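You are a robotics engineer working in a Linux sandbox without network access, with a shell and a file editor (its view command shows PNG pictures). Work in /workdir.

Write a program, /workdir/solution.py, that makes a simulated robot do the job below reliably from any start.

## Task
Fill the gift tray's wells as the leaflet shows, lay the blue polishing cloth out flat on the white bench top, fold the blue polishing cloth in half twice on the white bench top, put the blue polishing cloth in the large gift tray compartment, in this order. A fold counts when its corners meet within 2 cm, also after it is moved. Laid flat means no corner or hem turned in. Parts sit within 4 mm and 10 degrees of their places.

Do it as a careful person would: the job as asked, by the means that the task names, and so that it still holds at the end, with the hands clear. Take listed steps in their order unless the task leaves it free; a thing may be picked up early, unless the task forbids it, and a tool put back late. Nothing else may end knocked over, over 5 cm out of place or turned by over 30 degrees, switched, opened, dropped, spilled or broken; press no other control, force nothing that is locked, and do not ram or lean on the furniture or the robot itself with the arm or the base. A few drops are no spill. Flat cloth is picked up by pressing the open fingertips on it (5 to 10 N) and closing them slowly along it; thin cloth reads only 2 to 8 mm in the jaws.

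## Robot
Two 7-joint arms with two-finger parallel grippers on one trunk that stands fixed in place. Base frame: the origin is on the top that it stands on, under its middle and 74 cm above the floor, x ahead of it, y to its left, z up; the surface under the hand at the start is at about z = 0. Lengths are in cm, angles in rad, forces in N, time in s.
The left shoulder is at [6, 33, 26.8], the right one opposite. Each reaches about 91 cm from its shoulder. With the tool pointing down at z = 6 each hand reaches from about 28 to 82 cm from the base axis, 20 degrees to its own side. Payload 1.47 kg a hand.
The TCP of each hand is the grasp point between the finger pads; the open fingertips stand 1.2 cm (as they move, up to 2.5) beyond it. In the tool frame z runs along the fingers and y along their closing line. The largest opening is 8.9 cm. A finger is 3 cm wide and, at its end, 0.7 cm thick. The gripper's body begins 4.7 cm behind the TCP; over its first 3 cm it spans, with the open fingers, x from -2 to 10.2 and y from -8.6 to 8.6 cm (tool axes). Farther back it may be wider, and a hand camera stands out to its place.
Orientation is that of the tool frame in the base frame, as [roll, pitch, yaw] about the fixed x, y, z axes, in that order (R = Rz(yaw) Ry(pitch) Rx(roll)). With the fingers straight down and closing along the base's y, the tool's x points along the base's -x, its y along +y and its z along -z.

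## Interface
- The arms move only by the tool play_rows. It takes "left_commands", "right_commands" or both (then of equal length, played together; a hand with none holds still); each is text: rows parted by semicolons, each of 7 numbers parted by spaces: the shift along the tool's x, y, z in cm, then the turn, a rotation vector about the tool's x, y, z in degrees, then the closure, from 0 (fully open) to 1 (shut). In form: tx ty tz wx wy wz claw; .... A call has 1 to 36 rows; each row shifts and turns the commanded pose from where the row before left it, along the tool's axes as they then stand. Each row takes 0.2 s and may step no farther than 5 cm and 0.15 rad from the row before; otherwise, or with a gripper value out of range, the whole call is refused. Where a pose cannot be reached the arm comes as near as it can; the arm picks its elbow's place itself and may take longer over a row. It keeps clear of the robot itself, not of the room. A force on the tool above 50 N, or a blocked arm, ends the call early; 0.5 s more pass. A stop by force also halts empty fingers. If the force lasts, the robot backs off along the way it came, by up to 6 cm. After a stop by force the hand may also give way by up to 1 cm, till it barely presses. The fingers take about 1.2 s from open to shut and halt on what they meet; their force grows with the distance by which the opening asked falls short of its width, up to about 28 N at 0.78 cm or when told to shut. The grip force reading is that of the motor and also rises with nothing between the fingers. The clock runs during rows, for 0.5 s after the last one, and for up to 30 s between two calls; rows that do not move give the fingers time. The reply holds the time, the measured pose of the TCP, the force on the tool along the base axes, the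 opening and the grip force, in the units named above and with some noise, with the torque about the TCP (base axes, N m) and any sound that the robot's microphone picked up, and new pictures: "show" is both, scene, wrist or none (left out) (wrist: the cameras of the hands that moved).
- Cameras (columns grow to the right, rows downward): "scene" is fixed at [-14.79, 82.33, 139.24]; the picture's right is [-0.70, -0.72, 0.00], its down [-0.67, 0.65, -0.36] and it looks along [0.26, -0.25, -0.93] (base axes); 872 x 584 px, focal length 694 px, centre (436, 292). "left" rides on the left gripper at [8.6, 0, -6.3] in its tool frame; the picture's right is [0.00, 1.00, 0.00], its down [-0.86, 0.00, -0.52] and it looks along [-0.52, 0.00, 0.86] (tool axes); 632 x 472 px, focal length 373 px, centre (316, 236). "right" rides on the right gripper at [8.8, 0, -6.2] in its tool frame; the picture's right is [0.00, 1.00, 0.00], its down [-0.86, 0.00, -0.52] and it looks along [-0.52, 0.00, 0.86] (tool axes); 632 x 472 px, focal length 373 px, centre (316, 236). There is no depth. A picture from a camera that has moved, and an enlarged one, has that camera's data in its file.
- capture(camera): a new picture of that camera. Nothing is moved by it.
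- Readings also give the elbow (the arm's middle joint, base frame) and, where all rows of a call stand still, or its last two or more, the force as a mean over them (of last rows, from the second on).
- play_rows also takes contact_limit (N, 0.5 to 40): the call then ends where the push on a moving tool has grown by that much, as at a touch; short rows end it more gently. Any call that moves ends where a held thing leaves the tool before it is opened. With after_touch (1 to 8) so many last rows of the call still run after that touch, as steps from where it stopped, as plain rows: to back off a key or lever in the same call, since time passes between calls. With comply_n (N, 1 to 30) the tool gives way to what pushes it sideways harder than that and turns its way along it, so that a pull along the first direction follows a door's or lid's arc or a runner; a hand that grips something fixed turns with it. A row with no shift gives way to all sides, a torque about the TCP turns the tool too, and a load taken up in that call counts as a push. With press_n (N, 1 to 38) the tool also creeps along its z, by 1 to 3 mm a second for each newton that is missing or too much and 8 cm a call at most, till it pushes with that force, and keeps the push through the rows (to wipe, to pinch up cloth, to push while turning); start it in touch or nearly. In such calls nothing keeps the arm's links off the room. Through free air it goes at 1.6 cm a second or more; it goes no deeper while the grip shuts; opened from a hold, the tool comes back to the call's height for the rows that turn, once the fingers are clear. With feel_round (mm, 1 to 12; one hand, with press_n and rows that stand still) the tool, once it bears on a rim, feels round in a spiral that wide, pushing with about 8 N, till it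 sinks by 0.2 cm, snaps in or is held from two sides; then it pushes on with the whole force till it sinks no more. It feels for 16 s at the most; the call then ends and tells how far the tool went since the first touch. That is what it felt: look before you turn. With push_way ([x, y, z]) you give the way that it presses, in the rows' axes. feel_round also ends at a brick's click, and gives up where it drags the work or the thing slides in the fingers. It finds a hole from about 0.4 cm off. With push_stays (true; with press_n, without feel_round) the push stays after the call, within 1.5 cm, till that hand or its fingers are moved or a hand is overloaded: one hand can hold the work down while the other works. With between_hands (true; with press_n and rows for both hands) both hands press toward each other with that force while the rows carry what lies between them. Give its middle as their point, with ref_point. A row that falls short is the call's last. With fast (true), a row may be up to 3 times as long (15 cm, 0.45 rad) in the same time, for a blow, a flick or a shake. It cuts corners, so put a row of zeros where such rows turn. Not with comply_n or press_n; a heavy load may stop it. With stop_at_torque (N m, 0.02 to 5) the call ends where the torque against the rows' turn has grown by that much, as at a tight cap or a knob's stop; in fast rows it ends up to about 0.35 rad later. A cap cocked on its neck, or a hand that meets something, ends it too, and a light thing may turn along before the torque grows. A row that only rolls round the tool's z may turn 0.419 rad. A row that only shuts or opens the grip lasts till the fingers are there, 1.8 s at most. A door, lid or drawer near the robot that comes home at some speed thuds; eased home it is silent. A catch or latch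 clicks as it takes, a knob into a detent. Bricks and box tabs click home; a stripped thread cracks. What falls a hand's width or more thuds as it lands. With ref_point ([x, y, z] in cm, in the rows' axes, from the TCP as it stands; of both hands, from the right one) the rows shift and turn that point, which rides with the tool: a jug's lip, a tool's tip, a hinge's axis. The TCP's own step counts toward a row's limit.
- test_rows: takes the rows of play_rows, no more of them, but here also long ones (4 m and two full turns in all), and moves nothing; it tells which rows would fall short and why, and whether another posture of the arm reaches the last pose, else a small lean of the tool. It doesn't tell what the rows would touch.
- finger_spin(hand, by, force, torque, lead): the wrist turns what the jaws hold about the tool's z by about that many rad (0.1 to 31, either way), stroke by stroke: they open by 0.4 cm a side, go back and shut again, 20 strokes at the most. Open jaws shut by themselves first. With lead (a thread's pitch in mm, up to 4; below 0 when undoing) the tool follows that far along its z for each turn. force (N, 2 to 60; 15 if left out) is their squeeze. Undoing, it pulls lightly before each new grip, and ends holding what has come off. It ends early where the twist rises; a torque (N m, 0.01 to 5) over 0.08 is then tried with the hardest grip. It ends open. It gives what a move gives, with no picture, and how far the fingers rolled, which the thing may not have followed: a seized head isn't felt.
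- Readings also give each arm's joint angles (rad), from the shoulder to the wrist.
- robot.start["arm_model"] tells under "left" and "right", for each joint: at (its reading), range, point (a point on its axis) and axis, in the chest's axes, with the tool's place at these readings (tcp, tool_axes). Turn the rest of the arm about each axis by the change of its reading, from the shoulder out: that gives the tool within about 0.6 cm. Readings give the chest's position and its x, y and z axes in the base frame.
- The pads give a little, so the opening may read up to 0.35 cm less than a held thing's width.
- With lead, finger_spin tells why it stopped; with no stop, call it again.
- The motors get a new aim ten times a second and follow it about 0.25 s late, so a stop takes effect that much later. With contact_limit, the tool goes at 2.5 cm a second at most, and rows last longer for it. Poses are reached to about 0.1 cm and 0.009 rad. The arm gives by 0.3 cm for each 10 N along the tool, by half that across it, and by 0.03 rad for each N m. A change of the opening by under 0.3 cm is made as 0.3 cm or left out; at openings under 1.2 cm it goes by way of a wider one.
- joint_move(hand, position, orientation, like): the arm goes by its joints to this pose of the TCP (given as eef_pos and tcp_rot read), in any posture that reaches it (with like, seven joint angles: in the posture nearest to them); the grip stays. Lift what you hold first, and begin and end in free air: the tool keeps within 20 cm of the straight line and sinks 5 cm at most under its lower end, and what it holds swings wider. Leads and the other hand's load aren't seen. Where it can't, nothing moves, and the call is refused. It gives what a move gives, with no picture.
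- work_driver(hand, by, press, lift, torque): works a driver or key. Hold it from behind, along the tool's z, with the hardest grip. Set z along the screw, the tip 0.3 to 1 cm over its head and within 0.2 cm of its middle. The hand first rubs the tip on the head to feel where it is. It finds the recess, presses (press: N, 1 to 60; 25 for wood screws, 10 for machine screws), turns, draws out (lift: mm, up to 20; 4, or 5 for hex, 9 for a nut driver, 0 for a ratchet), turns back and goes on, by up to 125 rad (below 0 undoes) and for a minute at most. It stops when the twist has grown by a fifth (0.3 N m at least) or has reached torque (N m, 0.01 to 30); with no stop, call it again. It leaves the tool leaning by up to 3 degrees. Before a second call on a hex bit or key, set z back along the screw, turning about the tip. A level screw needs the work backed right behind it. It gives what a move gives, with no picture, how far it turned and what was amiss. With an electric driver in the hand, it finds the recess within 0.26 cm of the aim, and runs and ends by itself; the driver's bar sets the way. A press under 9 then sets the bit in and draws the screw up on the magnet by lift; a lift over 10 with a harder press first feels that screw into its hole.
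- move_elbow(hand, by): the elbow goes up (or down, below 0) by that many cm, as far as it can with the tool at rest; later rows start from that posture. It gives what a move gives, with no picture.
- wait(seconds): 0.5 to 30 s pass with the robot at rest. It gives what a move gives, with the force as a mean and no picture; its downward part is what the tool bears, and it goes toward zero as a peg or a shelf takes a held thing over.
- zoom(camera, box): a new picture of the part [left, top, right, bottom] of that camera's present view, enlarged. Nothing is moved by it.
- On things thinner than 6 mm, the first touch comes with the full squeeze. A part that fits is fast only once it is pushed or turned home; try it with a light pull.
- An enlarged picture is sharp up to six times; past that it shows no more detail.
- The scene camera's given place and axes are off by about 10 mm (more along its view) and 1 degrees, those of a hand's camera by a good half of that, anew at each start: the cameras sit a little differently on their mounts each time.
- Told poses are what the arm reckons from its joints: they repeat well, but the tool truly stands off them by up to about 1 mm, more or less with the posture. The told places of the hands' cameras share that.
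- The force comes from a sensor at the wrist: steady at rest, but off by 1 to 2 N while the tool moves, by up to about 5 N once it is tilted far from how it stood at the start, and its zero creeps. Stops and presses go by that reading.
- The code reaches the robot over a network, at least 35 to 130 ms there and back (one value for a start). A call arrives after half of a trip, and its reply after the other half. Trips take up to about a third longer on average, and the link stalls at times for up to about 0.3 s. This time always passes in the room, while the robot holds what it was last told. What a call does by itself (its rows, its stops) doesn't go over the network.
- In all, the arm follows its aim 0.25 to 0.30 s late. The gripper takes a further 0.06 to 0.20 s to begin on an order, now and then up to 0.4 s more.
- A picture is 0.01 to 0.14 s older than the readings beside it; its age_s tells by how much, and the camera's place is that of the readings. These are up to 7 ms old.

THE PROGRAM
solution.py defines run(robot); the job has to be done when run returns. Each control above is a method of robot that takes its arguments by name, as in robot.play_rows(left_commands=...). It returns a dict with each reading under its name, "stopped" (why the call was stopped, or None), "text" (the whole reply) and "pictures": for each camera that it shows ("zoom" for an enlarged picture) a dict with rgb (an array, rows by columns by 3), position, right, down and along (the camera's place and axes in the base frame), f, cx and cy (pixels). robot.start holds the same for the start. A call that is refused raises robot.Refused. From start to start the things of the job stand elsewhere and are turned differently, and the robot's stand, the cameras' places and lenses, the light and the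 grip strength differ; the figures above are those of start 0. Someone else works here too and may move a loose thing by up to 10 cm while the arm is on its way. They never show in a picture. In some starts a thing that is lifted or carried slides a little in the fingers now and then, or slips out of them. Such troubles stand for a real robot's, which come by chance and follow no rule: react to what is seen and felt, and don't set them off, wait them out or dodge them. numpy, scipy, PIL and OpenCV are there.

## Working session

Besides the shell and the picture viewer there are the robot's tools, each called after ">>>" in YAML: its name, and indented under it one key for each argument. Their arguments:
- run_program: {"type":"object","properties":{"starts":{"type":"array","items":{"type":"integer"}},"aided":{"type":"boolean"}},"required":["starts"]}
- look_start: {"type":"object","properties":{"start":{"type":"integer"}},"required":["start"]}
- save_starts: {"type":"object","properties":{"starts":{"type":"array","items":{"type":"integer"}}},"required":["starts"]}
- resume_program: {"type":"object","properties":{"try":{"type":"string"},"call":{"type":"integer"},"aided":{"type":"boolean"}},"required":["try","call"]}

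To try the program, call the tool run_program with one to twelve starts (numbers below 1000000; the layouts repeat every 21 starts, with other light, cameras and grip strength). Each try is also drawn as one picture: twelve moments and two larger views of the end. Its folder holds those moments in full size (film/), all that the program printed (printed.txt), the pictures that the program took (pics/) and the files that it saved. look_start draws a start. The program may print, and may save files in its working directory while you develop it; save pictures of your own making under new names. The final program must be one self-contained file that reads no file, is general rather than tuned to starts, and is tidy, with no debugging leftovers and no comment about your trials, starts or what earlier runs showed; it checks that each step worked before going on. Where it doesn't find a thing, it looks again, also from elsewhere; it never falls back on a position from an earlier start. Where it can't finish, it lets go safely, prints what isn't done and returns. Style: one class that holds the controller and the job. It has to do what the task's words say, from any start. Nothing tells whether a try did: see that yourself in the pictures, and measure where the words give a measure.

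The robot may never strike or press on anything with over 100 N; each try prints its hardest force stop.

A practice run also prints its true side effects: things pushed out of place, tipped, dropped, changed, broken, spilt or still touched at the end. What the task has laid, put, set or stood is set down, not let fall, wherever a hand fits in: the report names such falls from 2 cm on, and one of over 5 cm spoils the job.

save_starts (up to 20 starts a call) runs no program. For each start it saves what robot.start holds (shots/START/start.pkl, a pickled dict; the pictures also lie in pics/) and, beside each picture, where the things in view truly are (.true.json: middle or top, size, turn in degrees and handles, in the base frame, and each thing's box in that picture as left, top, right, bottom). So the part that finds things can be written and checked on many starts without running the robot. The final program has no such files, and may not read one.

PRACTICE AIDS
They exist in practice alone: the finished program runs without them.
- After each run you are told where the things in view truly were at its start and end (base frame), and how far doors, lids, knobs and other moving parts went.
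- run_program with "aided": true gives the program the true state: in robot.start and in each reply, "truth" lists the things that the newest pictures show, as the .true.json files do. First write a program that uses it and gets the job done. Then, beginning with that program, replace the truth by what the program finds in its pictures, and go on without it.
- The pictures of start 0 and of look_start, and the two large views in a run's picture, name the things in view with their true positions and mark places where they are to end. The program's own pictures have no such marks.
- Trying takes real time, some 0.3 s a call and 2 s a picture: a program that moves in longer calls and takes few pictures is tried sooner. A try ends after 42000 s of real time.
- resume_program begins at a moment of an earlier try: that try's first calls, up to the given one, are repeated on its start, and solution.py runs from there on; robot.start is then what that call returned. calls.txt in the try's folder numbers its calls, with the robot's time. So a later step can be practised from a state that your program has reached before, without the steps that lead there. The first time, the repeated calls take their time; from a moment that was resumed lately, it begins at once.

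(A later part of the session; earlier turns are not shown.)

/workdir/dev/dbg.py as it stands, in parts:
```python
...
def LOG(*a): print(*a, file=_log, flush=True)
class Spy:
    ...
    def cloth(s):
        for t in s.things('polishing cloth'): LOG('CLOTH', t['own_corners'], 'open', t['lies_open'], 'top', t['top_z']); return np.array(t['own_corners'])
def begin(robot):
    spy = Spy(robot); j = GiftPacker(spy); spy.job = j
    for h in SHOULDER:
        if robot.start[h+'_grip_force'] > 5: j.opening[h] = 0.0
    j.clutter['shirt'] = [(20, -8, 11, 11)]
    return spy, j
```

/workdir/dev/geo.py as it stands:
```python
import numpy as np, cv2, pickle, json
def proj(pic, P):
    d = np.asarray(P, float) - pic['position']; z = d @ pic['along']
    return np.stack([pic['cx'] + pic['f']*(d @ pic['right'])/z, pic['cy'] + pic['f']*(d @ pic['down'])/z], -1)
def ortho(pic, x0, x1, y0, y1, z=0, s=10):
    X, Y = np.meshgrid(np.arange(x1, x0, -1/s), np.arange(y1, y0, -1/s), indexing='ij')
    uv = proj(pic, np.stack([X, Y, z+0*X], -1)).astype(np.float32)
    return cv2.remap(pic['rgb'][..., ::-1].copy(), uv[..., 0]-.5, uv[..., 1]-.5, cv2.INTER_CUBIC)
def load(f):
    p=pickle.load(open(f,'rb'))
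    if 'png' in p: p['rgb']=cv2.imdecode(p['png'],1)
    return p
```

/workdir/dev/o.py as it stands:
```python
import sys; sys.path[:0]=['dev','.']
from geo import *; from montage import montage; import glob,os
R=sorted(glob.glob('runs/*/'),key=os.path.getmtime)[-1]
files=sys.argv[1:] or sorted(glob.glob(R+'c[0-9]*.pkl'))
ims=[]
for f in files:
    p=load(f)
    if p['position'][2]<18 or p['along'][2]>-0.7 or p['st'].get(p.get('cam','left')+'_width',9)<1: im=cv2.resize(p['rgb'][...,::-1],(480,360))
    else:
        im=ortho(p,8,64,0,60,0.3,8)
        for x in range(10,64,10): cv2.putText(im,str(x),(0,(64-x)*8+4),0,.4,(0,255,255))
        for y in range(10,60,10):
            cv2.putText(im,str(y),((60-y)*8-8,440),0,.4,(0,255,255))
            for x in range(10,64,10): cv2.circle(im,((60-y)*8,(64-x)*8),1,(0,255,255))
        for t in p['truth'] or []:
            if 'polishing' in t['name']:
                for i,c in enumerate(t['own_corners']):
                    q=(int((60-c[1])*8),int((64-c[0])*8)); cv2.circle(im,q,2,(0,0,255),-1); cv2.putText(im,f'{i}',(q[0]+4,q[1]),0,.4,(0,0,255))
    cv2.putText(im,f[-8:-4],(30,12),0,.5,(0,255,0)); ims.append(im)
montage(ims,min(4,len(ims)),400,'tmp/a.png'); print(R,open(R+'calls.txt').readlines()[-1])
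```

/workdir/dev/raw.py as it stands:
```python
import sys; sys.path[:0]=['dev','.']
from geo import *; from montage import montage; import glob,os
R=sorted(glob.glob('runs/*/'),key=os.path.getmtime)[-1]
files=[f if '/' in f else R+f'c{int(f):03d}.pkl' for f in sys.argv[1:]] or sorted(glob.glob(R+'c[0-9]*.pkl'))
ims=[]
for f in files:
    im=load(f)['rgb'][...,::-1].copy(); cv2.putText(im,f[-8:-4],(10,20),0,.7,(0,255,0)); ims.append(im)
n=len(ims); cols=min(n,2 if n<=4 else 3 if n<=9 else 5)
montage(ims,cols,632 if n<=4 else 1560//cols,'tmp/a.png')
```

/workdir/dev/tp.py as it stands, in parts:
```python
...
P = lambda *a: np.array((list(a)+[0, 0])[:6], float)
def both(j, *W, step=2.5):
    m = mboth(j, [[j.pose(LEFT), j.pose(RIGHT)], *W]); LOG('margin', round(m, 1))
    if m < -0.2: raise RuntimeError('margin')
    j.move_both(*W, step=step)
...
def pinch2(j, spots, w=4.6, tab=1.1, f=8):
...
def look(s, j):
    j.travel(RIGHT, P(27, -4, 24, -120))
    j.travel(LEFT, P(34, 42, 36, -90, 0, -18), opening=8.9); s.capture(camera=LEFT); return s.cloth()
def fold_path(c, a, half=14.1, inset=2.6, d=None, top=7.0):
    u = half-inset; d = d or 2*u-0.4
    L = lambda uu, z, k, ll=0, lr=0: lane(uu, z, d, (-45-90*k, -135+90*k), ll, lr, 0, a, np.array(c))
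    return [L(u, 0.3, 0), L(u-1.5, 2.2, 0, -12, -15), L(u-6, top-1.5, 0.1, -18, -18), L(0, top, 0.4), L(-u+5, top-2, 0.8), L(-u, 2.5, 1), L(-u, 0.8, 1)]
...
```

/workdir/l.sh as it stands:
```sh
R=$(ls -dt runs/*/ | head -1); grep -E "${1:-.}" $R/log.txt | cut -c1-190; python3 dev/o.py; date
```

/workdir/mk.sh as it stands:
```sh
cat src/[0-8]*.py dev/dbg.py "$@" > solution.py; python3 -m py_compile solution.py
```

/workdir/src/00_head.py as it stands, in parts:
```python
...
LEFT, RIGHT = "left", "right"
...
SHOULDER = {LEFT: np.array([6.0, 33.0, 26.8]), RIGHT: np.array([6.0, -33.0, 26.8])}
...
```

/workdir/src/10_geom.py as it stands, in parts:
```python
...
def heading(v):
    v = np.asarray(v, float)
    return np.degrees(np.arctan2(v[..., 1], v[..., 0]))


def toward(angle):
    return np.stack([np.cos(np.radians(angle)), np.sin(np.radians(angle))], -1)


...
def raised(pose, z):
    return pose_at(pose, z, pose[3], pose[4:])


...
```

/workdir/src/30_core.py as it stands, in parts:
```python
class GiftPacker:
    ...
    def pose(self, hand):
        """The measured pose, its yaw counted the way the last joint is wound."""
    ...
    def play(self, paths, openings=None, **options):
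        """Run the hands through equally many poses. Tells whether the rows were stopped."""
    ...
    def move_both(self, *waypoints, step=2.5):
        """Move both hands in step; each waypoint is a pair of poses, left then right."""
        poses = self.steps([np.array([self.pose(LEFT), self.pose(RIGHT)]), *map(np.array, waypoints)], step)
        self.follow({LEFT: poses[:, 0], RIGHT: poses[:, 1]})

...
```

```bash
cd /workdir && sh l.sh; python3 dev/raw.py
```

```text
CLOTH [[50.7, 41.1, 0.9], [42.2, 13.7, 0.2], [15.6, 21.9, 0.1], [26.4, 46.9, 0.3]] open 0.9 top 3.1
#1 [1s t=490] travel r [  27.1   -4.    24.1 -119.9    0.    -0.2] z=24.05 F=[-0.1 -0.1  0.2] w=4.56 g=0.0 q3,7=0.4,-0.2
#2 [2s t=492] reset r [  27.1   -4.1   24.  -119.9    0.1   -0.2] z=23.96 F=[0.2 0.  0.3] w=4.56 g=0.1 q3,7=-0.2,-0.0
#3 [4s t=494] travel l [  27.7   44.2    6.  -154.5   -0.1    0. ] z=5.95 F=[0.3 0.  0.1] w=1.44 g=0.0 q3,7=-0.1,0.0
#4 [7s t=498] travel r [  39.9   18.4    3.6 -154.4   -0.     0.1] z=3.57 F=[-0.7  0.6  0. ] w=1.44 g=0.0 q3,7=0.0,0.6
margin 0.8
#5 [9s t=500] both>move_both l [  27.7   44.2    3.4 -154.9    0.1    0. ] z=3.36 F=[ 0.6 -0.1 -0.1] w=1.44 g=0.0 q3,7=-0.1,0.0
#5 [9s t=500] both>move_both r [  40.2   18.1    3.4 -154.6   -0.3    0.1] z=3.44 F=[0.2 0.3 0.3] w=1.44 g=0.1 q3,7=0.0,0.6
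#6 [12s t=502]  l [  27.7   44.2    2.7 -154.4    0.1    0. ] z=2.73 F=[0.7 0.3 0.4] w=1.44 g=0.1 q3,7=-0.1,0.0
#6 [12s t=502]  r [  40.    18.2    2.7 -154.6    0.2    0.2] z=2.73 F=[-0.1 -0.5  0.5] w=1.48 g=0.0 q3,7=0.0,0.6
#7 [22s t=505]  l [  27.    40.9    2.7 -155.9   -0.2    0.1] z=2.69 F=[0.9 0.9 3.4] w=1.48 g=1.0 q3,7=-0.0,0.1
#7 [22s t=505]  r [  40.2   11.2    2.7 -156.    -0.1   -0.4] z=2.68 F=[0.2 1.1 3.7] w=1.44 g=0.0 q3,7=0.0,0.5
margin -0.2
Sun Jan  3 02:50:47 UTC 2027Traceback (most recent call last):
  File "/workdir/dev/o.py", line 20, in <module>
    montage(ims,min(4,len(ims)),400,'tmp/a.png'); print(R,open(R+'calls.txt').readlines()[-1])
    ~~~~~~~^^^^^^^^^^^^^^^^^^^^^^^^^^^^^^^^^^^^^
  File "/workdir/montage.py", line 9, in montage
    h=max(i.shape[0] for i in ims)
ValueError: max() iterable argument is empty
Traceback (most recent call last):
  File "/workdir/dev/raw.py", line 9, in <module>
    montage(ims,cols,632 if n<=4 else 1560//cols,'tmp/a.png')
    ~~~~~~~^^^^^^^^^^^^^^^^^^^^^^^^^^^^^^^^^^^^^^^^^^^^^^^^^^
  File "/workdir/montage.py", line 9, in montage
    h=max(i.shape[0] for i in ims)
ValueError: max() iterable argument is empty
```

View /workdir/tmp/a.png

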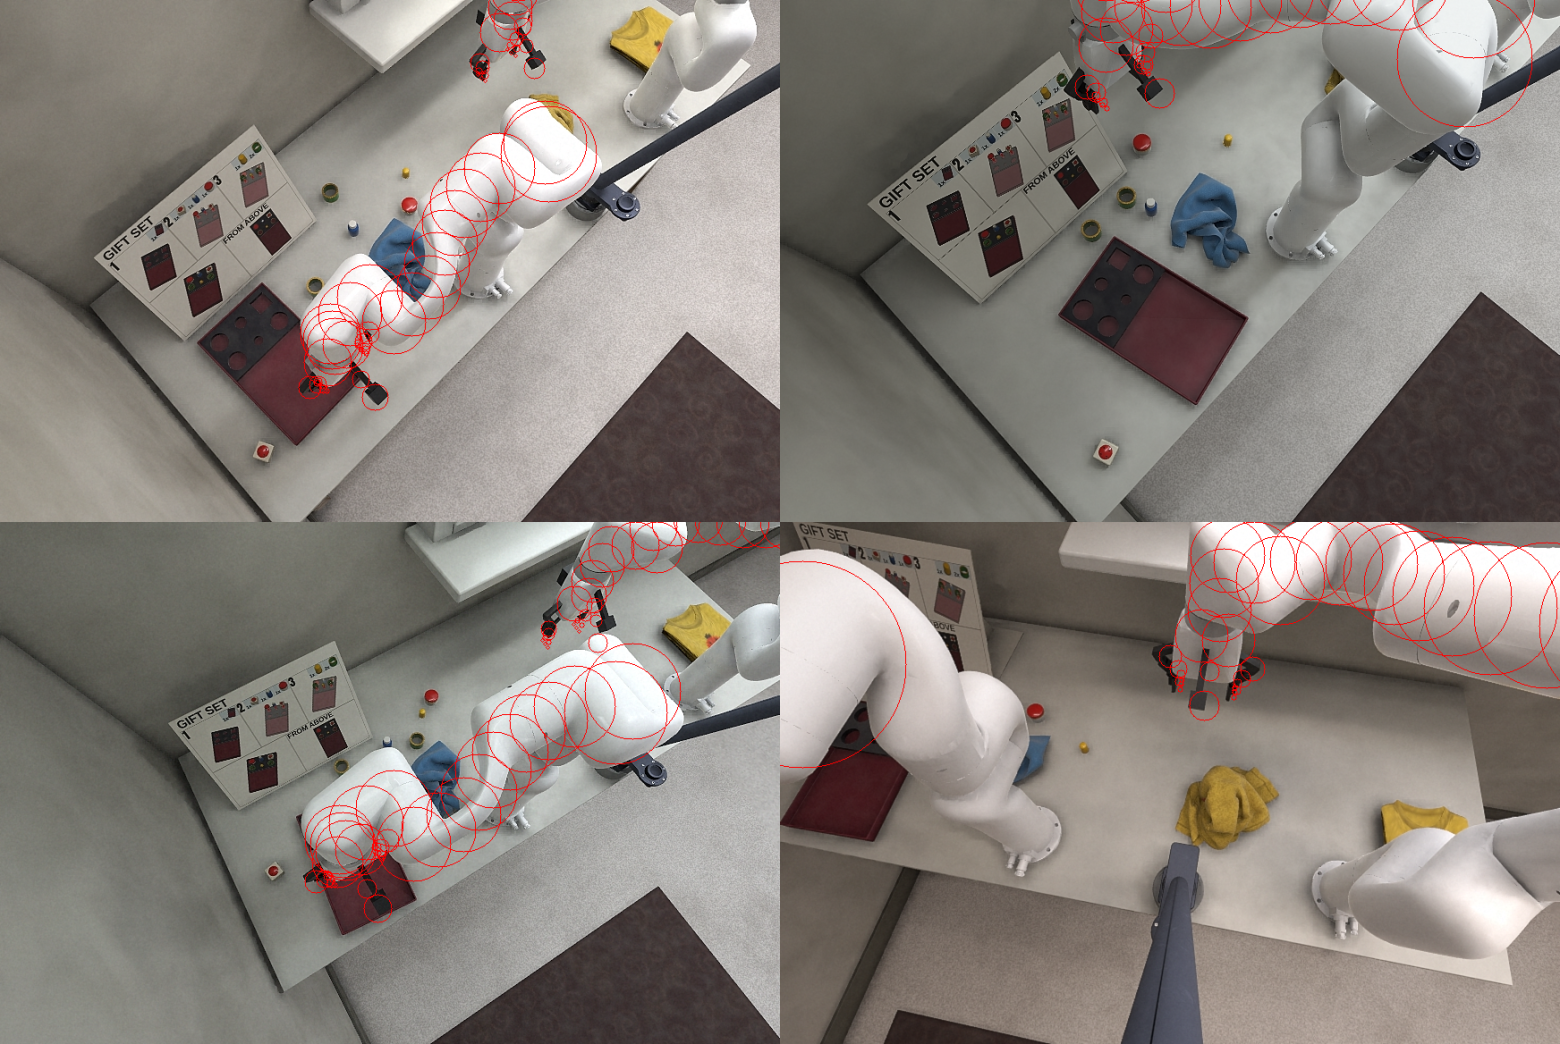

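```bash
cd /workdir && sed -i "s/if m < -0.2: raise/if m < -0.7: raise/" dev/tp.py && sed -i 's/python3 dev\/o.py;/rm -f tmp\/a.png; python3 dev\/o.py 2>\/dev\/null;/' l.sh && cat > dev/e18.py <<'EOF'
def run(robot):
    s, j = begin(robot)
    j.move_both([raised(j.pose(h), 3.6) for h in SHOULDER]); C = look(s, j)[:, :2]
    c = C.mean(0); a = heading(C[0]+C[1]-C[2]-C[3]); LOG(c, a)
    ok = pinch2(j, {LEFT: (C[0], a-135, a-45), RIGHT: (C[1], a+135, a-135)}, 4.4, -0.6); s.capture(camera=LEFT); s.capture(camera=RIGHT); s.cloth()
    if not ok: return
    W = fold_path(c, a, 14.2, 2.7)
    both(j, *W[1:4], step=1.5); s.capture(camera=LEFT); s.cloth()
    both(j, *W[4:], step=1.5); s.capture(camera=LEFT); s.capture(camera=RIGHT); s.cloth()
    out = {LEFT: a+135, RIGHT: a-135}
    k = np.linspace(0, 1, 7)
    j.play({h: j.pose(h)+np.outer(k*1.5, P(*toward(b), 0, 0)) for h, b in out.items()}, np.minimum(k*6, 4)); s.capture(camera=LEFT); s.capture(camera=RIGHT); s.cloth()
    j.move_both([j.pose(h)+P(0, 0, 4, 0) for h in SHOULDER]); s.capture(camera=LEFT); s.capture(camera=RIGHT)
    look(s, j)
EOF
sh mk.sh dev/tp.py dev/e18.py
```

```text
(no output)
```

>>> resume_program:
  try: "029_start1"
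  call: 263
  aided: true

```text
start 1: the program crashed; ended at 535 s after 14 calls; force stops 0; side effects: polishing cloth is still touched; picture: runs/030_start1/film.png
truly, at the start (base frame, cm): gift tray middle [14.2, 76.0, 1.1], turned -89.0 degrees; napkin ring middle [31.1, 48.4, 1.4], turned -72.0 degrees; thimble middle [28.2, 27.5, 1.4], turned -91.0 degrees; napkin ring middle [27.9, 58.0, 1.4], turned -84.0 degrees; pill pot middle [35.2, 41.5, 1.6], turned -100.0 degrees; polish phial middle [37.7, 49.7, 2.6], turned -80.0 degrees; brooch mount middle [17.9, 93.6, 1.3], turned -98.0 degrees; blue polishing cloth middle [19.5, 44.7, 1.6], its own corners [[13.6, 49.4, 0.1], [9.6, 43.4, 1.0], [29.2, 41.0, 0.1], [22.7, 53.4, 0.1]], 26% lying open; white bench top top [29.6, 19.2, 0.0], turned -90.0 degrees; large gift tray compartment top [8.0, 75.9, 0.4], turned -89.0 degrees; yellow t-shirt middle [19.9, -7.1, 3.2], its own corners (two of the hem, then the upper outer ends) [[12.0, -7.5, 0.1], [19.2, -6.7, 0.1], [24.8, -16.9, 0.1], [14.4, 0.6, 0.1]], the middle of its top edge [28.3, -9.3, 0.5], 20% lying open
truly, at the end (base frame, cm): gift tray middle [14.2, 76.0, 1.1], turned -89.0 degrees; polish phial middle [26.9, 76.1, 3.1], turned -49.0 degrees; brooch mount middle [27.1, 69.8, 1.8], turned 91.0 degrees; blue polishing cloth middle [27.6, 28.1, 0.8], its own corners [[27.9, 38.5, 4.7], [20.4, 18.2, 3.5], [15.7, 16.7, 0.1], [25.9, 42.9, 0.7]], 49% lying open; white bench top top [29.6, 19.2, 0.0], turned -90.0 degrees; yellow t-shirt middle [19.9, -7.1, 3.2], its own corners (two of the hem, then the upper outer ends) [[12.0, -7.5, 0.1], [19.2, -6.7, 0.1], [24.8, -16.9, 0.1], [14.4, 0.6, 0.1]], the middle of its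 top edge [28.3, -9.3, 0.5], 20% lying open; leaflet middle [52.2, 75.8, 13.3], turned -93.0 degrees
Traceback (most recent call last):
  File "solution.py", line 413, in run
    both(j, *W[4:], step=1.5); s.capture(camera=LEFT); s.capture(camera=RIGHT); s.cloth()
    ~~~~^^^^^^^^^^^^^^^^^^^^^
  File "solution.py", line 356, in both
    j.move_both(*W, step=step)
    ~~~~~~~~~~~^^^^^^^^^^^^^^^
  File "solution.py", line 262, in move_both
    self.follow({LEFT: poses[:, 0], RIGHT: poses[:, 1]})
    ~~~~~~~~~~~^^^^^^^^^^^^^^^^^^^^^^^^^^^^^^^^^^^^^^^^^
  File "solution.py", line 254, in follow
    raise RuntimeError(f"the {hand} hand fell short of its goal")
RuntimeError: the left hand fell short of its goal
```

```bash
cd /workdir && sh l.sh; sed -i 's/3 if n<=9 else 5/3 if n<=6 else 4 if n<=16 else 5/' dev/raw.py; python3 dev/raw.py
```

```text
#1 [2s t=506] move_both l [  26.9   40.8    3.5 -155.8   -0.3    0.1] z=3.46 F=[ 0.1  0.  -0.4] w=1.44 g=0.1 q3,7=-0.0,0.1
#1 [2s t=506] move_both r [  40.1   11.     3.4 -156.    -0.1   -0.3] z=3.37 F=[ 0.  -0.3  0.2] w=1.44 g=0.0 q3,7=0.0,0.5
#2 [9s t=510] look>travel r [  27.1   -4.    24.  -120.     0.     0.2] z=24.03 F=[ 0.  -0.3  0. ] w=1.44 g=0.1 q3,7=-0.2,-0.0
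#3 [11s t=512] look>travel l [ 34.   41.9  36.1 -90.1  -0.1 -18.1] z=36.08 F=[-0.3  0.1  0. ] w=8.88 g=0.0 q3,7=0.4,1.2
#4 cap left look
CLOTH [[52.0, 34.0, 0.9], [42.3, 6.8, 0.1], [15.9, 16.8, 0.1], [25.6, 43.0, 0.8]] open 0.96 top 1.3
[34.  25.1] -19.791190803999193
#5 [16s t=518] pinch2>travel l [ 50.4  33.3   3.5 -64.9   0.2  -0. ] z=3.51 F=[0.9 0.  0. ] w=4.39 g=0.1 q3,7=0.8,2.4
#6 [19s t=522] pinch2>travel r [  41.6    8.4    3.6 -154.5    0.2   -0. ] z=3.64 F=[0.3 0.3 0.2] w=4.37 g=0.1 q3,7=-0.1,0.4
#7 [20s t=523] pinch2 l [ 50.5  33.3   3.4 -64.9   0.2  -0. ] z=3.42 F=[0.6 0.3 0.3] w=4.39 g=0.1 q3,7=0.8,2.4
#7 [20s t=523] pinch2 r [  41.6    8.2    3.4 -155.     0.    -0.1] z=3.43 F=[ 0.1 -0.3 -0.1] w=4.37 g=0.2 q3,7=-0.1,0.4
#8 [23s t=525] pinch2 l [ 50.5  33.3   2.5 -64.9  -0.2  -0. ] z=2.52 F=[0.3 0.3 1.5] w=4.39 g=0.6 q3,7=0.8,2.4
#8 [23s t=525] pinch2 r [  41.6    8.2    2.5 -155.     0.    -0.1] z=2.55 F=[-0.1 -0.2  0.7] w=4.37 g=0.2 q3,7=-0.1,0.4
#9 [34s t=528] pinch2 l [ 48.9  32.4   2.6 -64.8  -1.   -0. ] z=2.6 F=[1.5 1.1 6.6] w=0.16 g=28.1 q3,7=0.8,2.4
#9 [34s t=528] pinch2 r [  40.9   10.3    2.6 -154.8   -0.2   -0.3] z=2.64 F=[ 0.3 -1.8  8.1] w=0.24 g=3.8 q3,7=-0.1,0.4
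#10 cap left 
#11 cap right 
CLOTH [[49.3, 31.4, 1.3], [41.0, 10.3, 0.6], [16.0, 16.7, 0.1], [25.9, 42.9, 0.8]] open 0.92 top 1.9
margin 1.6
#12 [53s t=532] both>move_both l [  37.7   35.7    9.2 -100.5    0.5    0.2] z=9.19 F=[ 0.  -0.5 -0.2] w=0.16 g=28.1 q3,7=2.1,1.7
#12 [53s t=532] both>move_both r [  30.    14.5    9.  -118.8    0.2    0.3] z=8.98 F=[ 0.1 -0.2  0.2] w=0.2 g=3.9 q3,7=-0.0,0.0
#13 cap left 
CLOTH [[37.4, 34.7, 7.9], [30.1, 14.6, 6.9], [15.7, 16.7, 0.1], [25.9, 42.9, 0.7]] open 0.55 top 8.5
margin 2.4
#14 [67s t=535] both>move_both l [  28.7   39.1    6.  -148.1    0.2   -0.3] z=5.99 F=[ 0.4  0.1 -0.1] w=0.16 g=27.8 q3,7=1.8,1.2
#14 [67s t=535] both>move_both r [ 20.4  18.    5.5 -69.   -0.2   0. ] z=5.54 F=[ 0.1 -0.3 -0.1] w=0.2 g=4.5 q3,7=0.2,-0.6
    !! left hand out of reach, approached as far as the arm can: row 8 (row 8: the arm would meet the robot's body; short by 0.7 cm and 0.035 rad)
runs/030_start1/ 277 535.2 s play_rows

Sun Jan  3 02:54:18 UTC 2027
```

View /workdir/tmp/a.png

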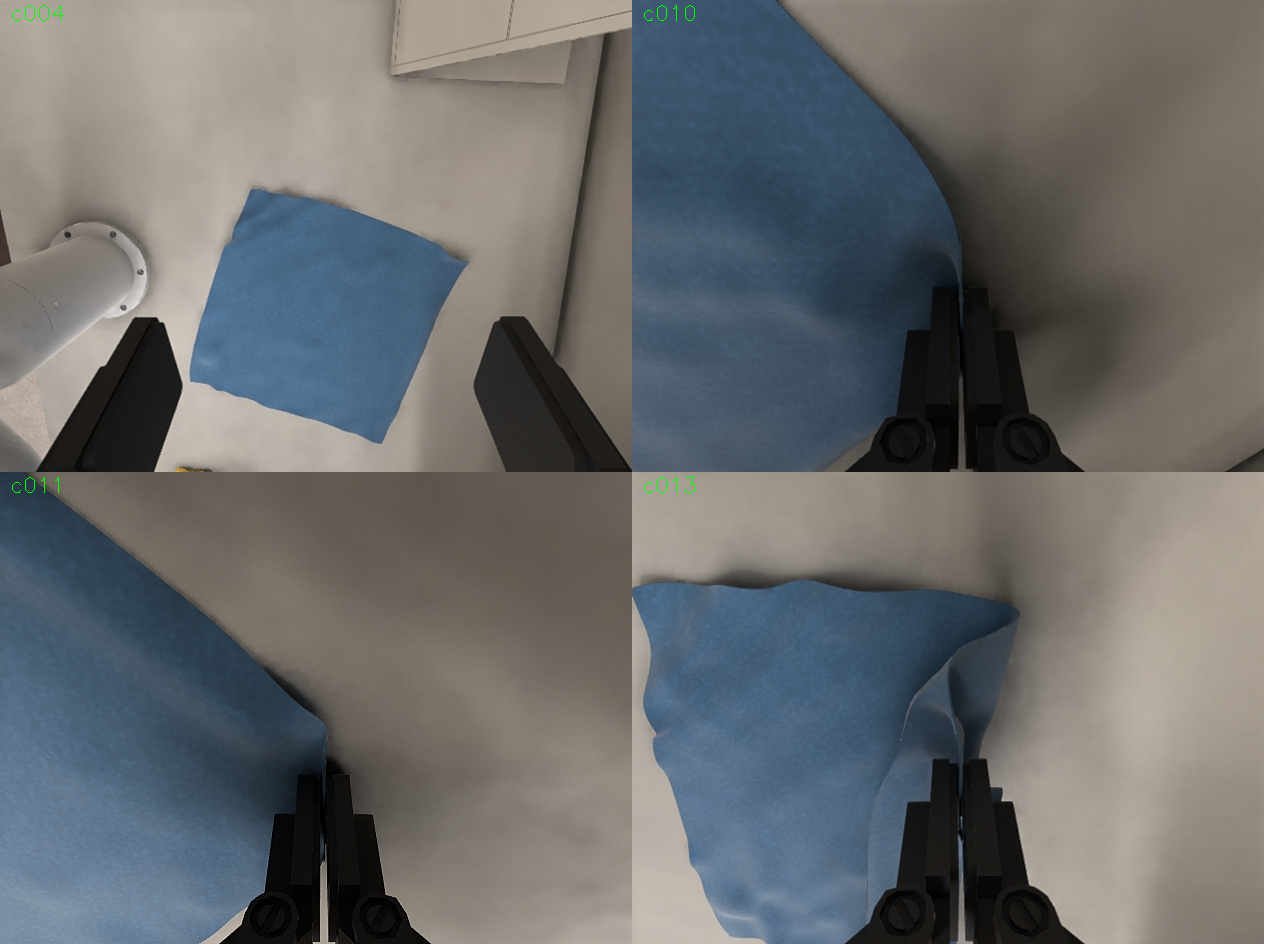

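```bash
cd /workdir && ls && ls dev src runs && cat mk.sh l.sh && cat src/00_head.py src/10_geom.py
```

```text
__pycache__
dev
l.sh
mk.sh
montage.py
pics
runs
shots
solution.py
src
start0
tab.py
tmp
v.sh
dev:
ba.py
base.py
chk.py
dbg.py
e1.py
e10.py
e11.py
e12.py
e13.py
e14.py
e15.py
e16.py
e17.py
e18.py
e2.py
e3.py
e4.py
e5.py
e6.py
e7.py
e8.py
e9.py
geo.py
o.py
off.py
raw.py
tp.py

runs:
002_start1
004_start0
005_start1
005_start12
006_start1
007_start1
008_start1
009_start1
010_start1
011_start1
012_start1
013_start1
014_start1
015_start1
016_start1
017_start1
018_start1
019_start1
020_start1
021_start1
022_start1
023_start1
024_start1
025_start1
026_start1
027_start1
028_start1
029_start1
030_start1

src:
00_head.py
10_geom.py
30_core.py
cat src/[0-8]*.py dev/dbg.py "$@" > solution.py; python3 -m py_compile solution.py
R=$(ls -dt runs/*/ | head -1); grep -E "${1:-.}" $R/log.txt | cut -c1-190; rm -f tmp/a.png; python3 dev/o.py 2>/dev/null; date
"""Pack a gift set: seat six parts in the tray, then spread, fold and stow the cloth.

Lengths are in cm and angles in degrees. A hand pose is the vector
[x, y, z, yaw, lean_x, lean_y]: yaw is the heading that the hand's camera looks along,
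and lean is the way and the angle by which the wrist leans from upright.
"""
from types import SimpleNamespace

import cv2
import numpy as np
from scipy.optimize import least_squares
from scipy.spatial.transform import Rotation

# The robot.
LEFT, RIGHT = "left", "right"
OTHER = {LEFT: RIGHT, RIGHT: LEFT}
SHOULDER = {LEFT: np.array([6.0, 33.0, 26.8]), RIGHT: np.array([6.0, -33.0, 26.8])}
LINKS = np.array([[0, 0, 0], [0, 0, 0], [0, 0, 29.3], [5.25, 0, 0], [-7.75, 0, 34.26], [0, 0, 0], [-7.6, 0, 9.7], [0, 0, 14.98]])
JOINT_SENSE = {LEFT: np.array([-1, 1, -1, 1, -1, 1, -1]), RIGHT: np.ones(7)}
JOINT_RANGE = np.array([[-3.0, -2.0, -3.0, 0.6, -3.0, -1.6, -2.9], [3.0, 2.0, 3.0, 3.15, 3.0, 3.0, 2.9]])
ARM_SPHERES = [  # link, centre in that link's frame, radius
    [3, 0, -2, 0, 7.5], [3, -7.75, -2, 1.3, 6.0], [3, -7.75, 0, 8.3, 5.2], [3, -7.75, 0, 12, 5.0],
    [4, 0, 0, -19, 5.0], [4, 0, -1, -16, 4.8], [4, 0, -2, -13, 4.8], [4, 0, -3.5, -10, 4.7], [4, 0, -5, -7, 4.6],
    [4, 0, -5, -3.5, 4.6], [4, 0, -5, 0, 4.6], [5, 0, 0, 0, 4.8], [5, -3.8, 0, 0, 4.6],
    [7, 0, 0, -27, 4.4], [7, 0, 0, -23.5, 4.4], [7, 0, 0, -20, 4.4], [7, 0, 0, -16, 4.4],
    [7, 0, -2, -11, 4.0], [7, 0, 2, -11, 4.0], [7, 5.5, 0, -10, 1.5], [7, 8.7, 0, -6.3, 2.3]]
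OPEN = 8.9

# The fixed room: walls and the window sill that overhangs the bench.
BACK_WALL_X, SIDE_WALL_Y, FRONT_EDGE_X = 63.6, 103.0, -4.4
SILL = np.array([[42.0, -200.0, 36.3], [70.0, 29.7, 39.6]])

# The tray, in its own frame: x points from the large compartment to the wells.
TRAY_HALF, TRAY_RIM = np.array([16.25, 10.0]), 2.2


def unit(v):
    v = np.asarray(v, float)
    return v / np.maximum(np.linalg.norm(v, axis=-1, keepdims=True), 1e-9)


def length(v):
    return np.linalg.norm(v, axis=-1)


def heading(v):
    v = np.asarray(v, float)
    return np.degrees(np.arctan2(v[..., 1], v[..., 0]))


def toward(angle):
    return np.stack([np.cos(np.radians(angle)), np.sin(np.radians(angle))], -1)


def wrap(angle, period=360.0):
    return (angle + period / 2) % period - period / 2


def turned(points, angle):
    return np.asarray(points, float) @ np.array([toward(angle), toward(angle + 90)])


def pose_at(xy, z, yaw, lean=(0.0, 0.0)):
    return np.array([xy[0], xy[1], z, yaw, lean[0], lean[1]], float)


def raised(pose, z):
    return pose_at(pose, z, pose[3], pose[4:])


def axes_of(poses):
    """The tool's axes (as columns) for one pose or an array of them."""
    poses = np.asarray(poses, float)
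    zero = np.zeros_like(poses[..., 0])
    lean = Rotation.from_rotvec(np.stack([-poses[..., 5], poses[..., 4], zero], -1), degrees=True)
    spin = Rotation.from_rotvec(np.stack([zero, zero, poses[..., 3]], -1), degrees=True)
    return (lean * spin).as_matrix() * [-1.0, 1.0, -1.0]


def pose_of(position, axes):
    up = -axes[:, 2]
    lean = unit(up[:2]) * np.degrees(np.arctan2(length(up[:2]), up[2]))
    spin = axes_of(pose_at(position, 0, 0, lean)).T @ axes
    return pose_at(position, position[2], -heading(spin[:, 0]), lean)


def fingertip(width):
    """How far the fingertips stand beyond the TCP at this opening."""
    return np.sqrt(5.5 ** 2 - (width / 2 - 0.8) ** 2) - 2.94


def box_distance(points, low, high):
    """Signed distance to an axis-parallel box."""
    beyond = np.maximum(np.asarray(low) - points, points - np.asarray(high))
    return length(np.maximum(beyond, 0)) + np.minimum(beyond.max(-1), 0)


def link_frames(hand, joints):
    """The origin and the axes of each link and, last, of the tool."""
    origin, frame = SHOULDER[hand], np.eye(3)
    origins, frames = [], []
    for index, (offset, angle) in enumerate(zip(LINKS, np.r_[joints * JOINT_SENSE[hand], np.pi])):
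        c, s = np.cos(angle), np.sin(angle)
        origin = origin + frame @ offset
        frame = frame @ ([[c, 0, s], [0, 1, 0], [-s, 0, c]] if index in (1, 3, 5) else [[c, -s, 0], [s, c, 0], [0, 0, 1]])
        origins.append(origin)
        frames.append(frame)
    return np.array(origins), np.array(frames)


def sweep(hand, joints, poses, width):
    """Foresee the arm on its way through the poses, turning its joints as little as it can.

    Gives the spheres that cover it at each pose, and how much room its joints have left.
    """
    tip, half = fingertip(width), width / 2
    spheres = list(ARM_SPHERES)
    for side in (-1, 1):
        spheres += [[7, x, side * (half + 0.3), tip - 0.5, 0.5] for x in (-1.1, 0, 1.1)]
        spheres += [[7, x, side * (half + 0.5), tip - 2.2, 0.8] for x in (-0.8, 0.8)]
        spheres += [[7, 0, side * (half + 0.9), tip - 4.4, 1.6], [7, 0, side * (half + 2.2), tip - 7, 2.0]]
    spheres = np.array(spheres) * [1, 1, JOINT_SENSE[hand][0], 1, 1]
    link = spheres[:, 0].astype(int)
    joints = np.array(joints)
    origins, frames = link_frames(hand, joints)
    centres, room = [], []
    for pose, axes in zip(poses, axes_of(poses)):
        for _ in range(4):
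            hinges = frames[range(7), :, [2, 1, 2, 1, 2, 1, 2]] * JOINT_SENSE[hand][:, None]
            jacobian = np.c_[np.cross(hinges, origins[7] - origins[:7]), 20 * hinges].T
            error = np.r_[pose[:3] - origins[7], 10 * np.cross(frames[7].T, axes.T).sum(0)]
            joints += jacobian.T @ np.linalg.solve(jacobian @ jacobian.T + 0.5 * np.eye(6), error)
            origins, frames = link_frames(hand, joints)
            short = length(pose[:3] - origins[7])
            if short < 0.2:
                break
        centres.append(origins[link] + np.einsum("nij,nj->ni", frames[link], spheres[:, 1:4]))
        room.append(-short if short > 0.5 else 30 * min(*(joints - JOINT_RANGE[0]), *(JOINT_RANGE[1] - joints)))
    return SimpleNamespace(centres=np.array(centres), radii=spheres[:, 4], room=np.array(room), joints=joints)
```

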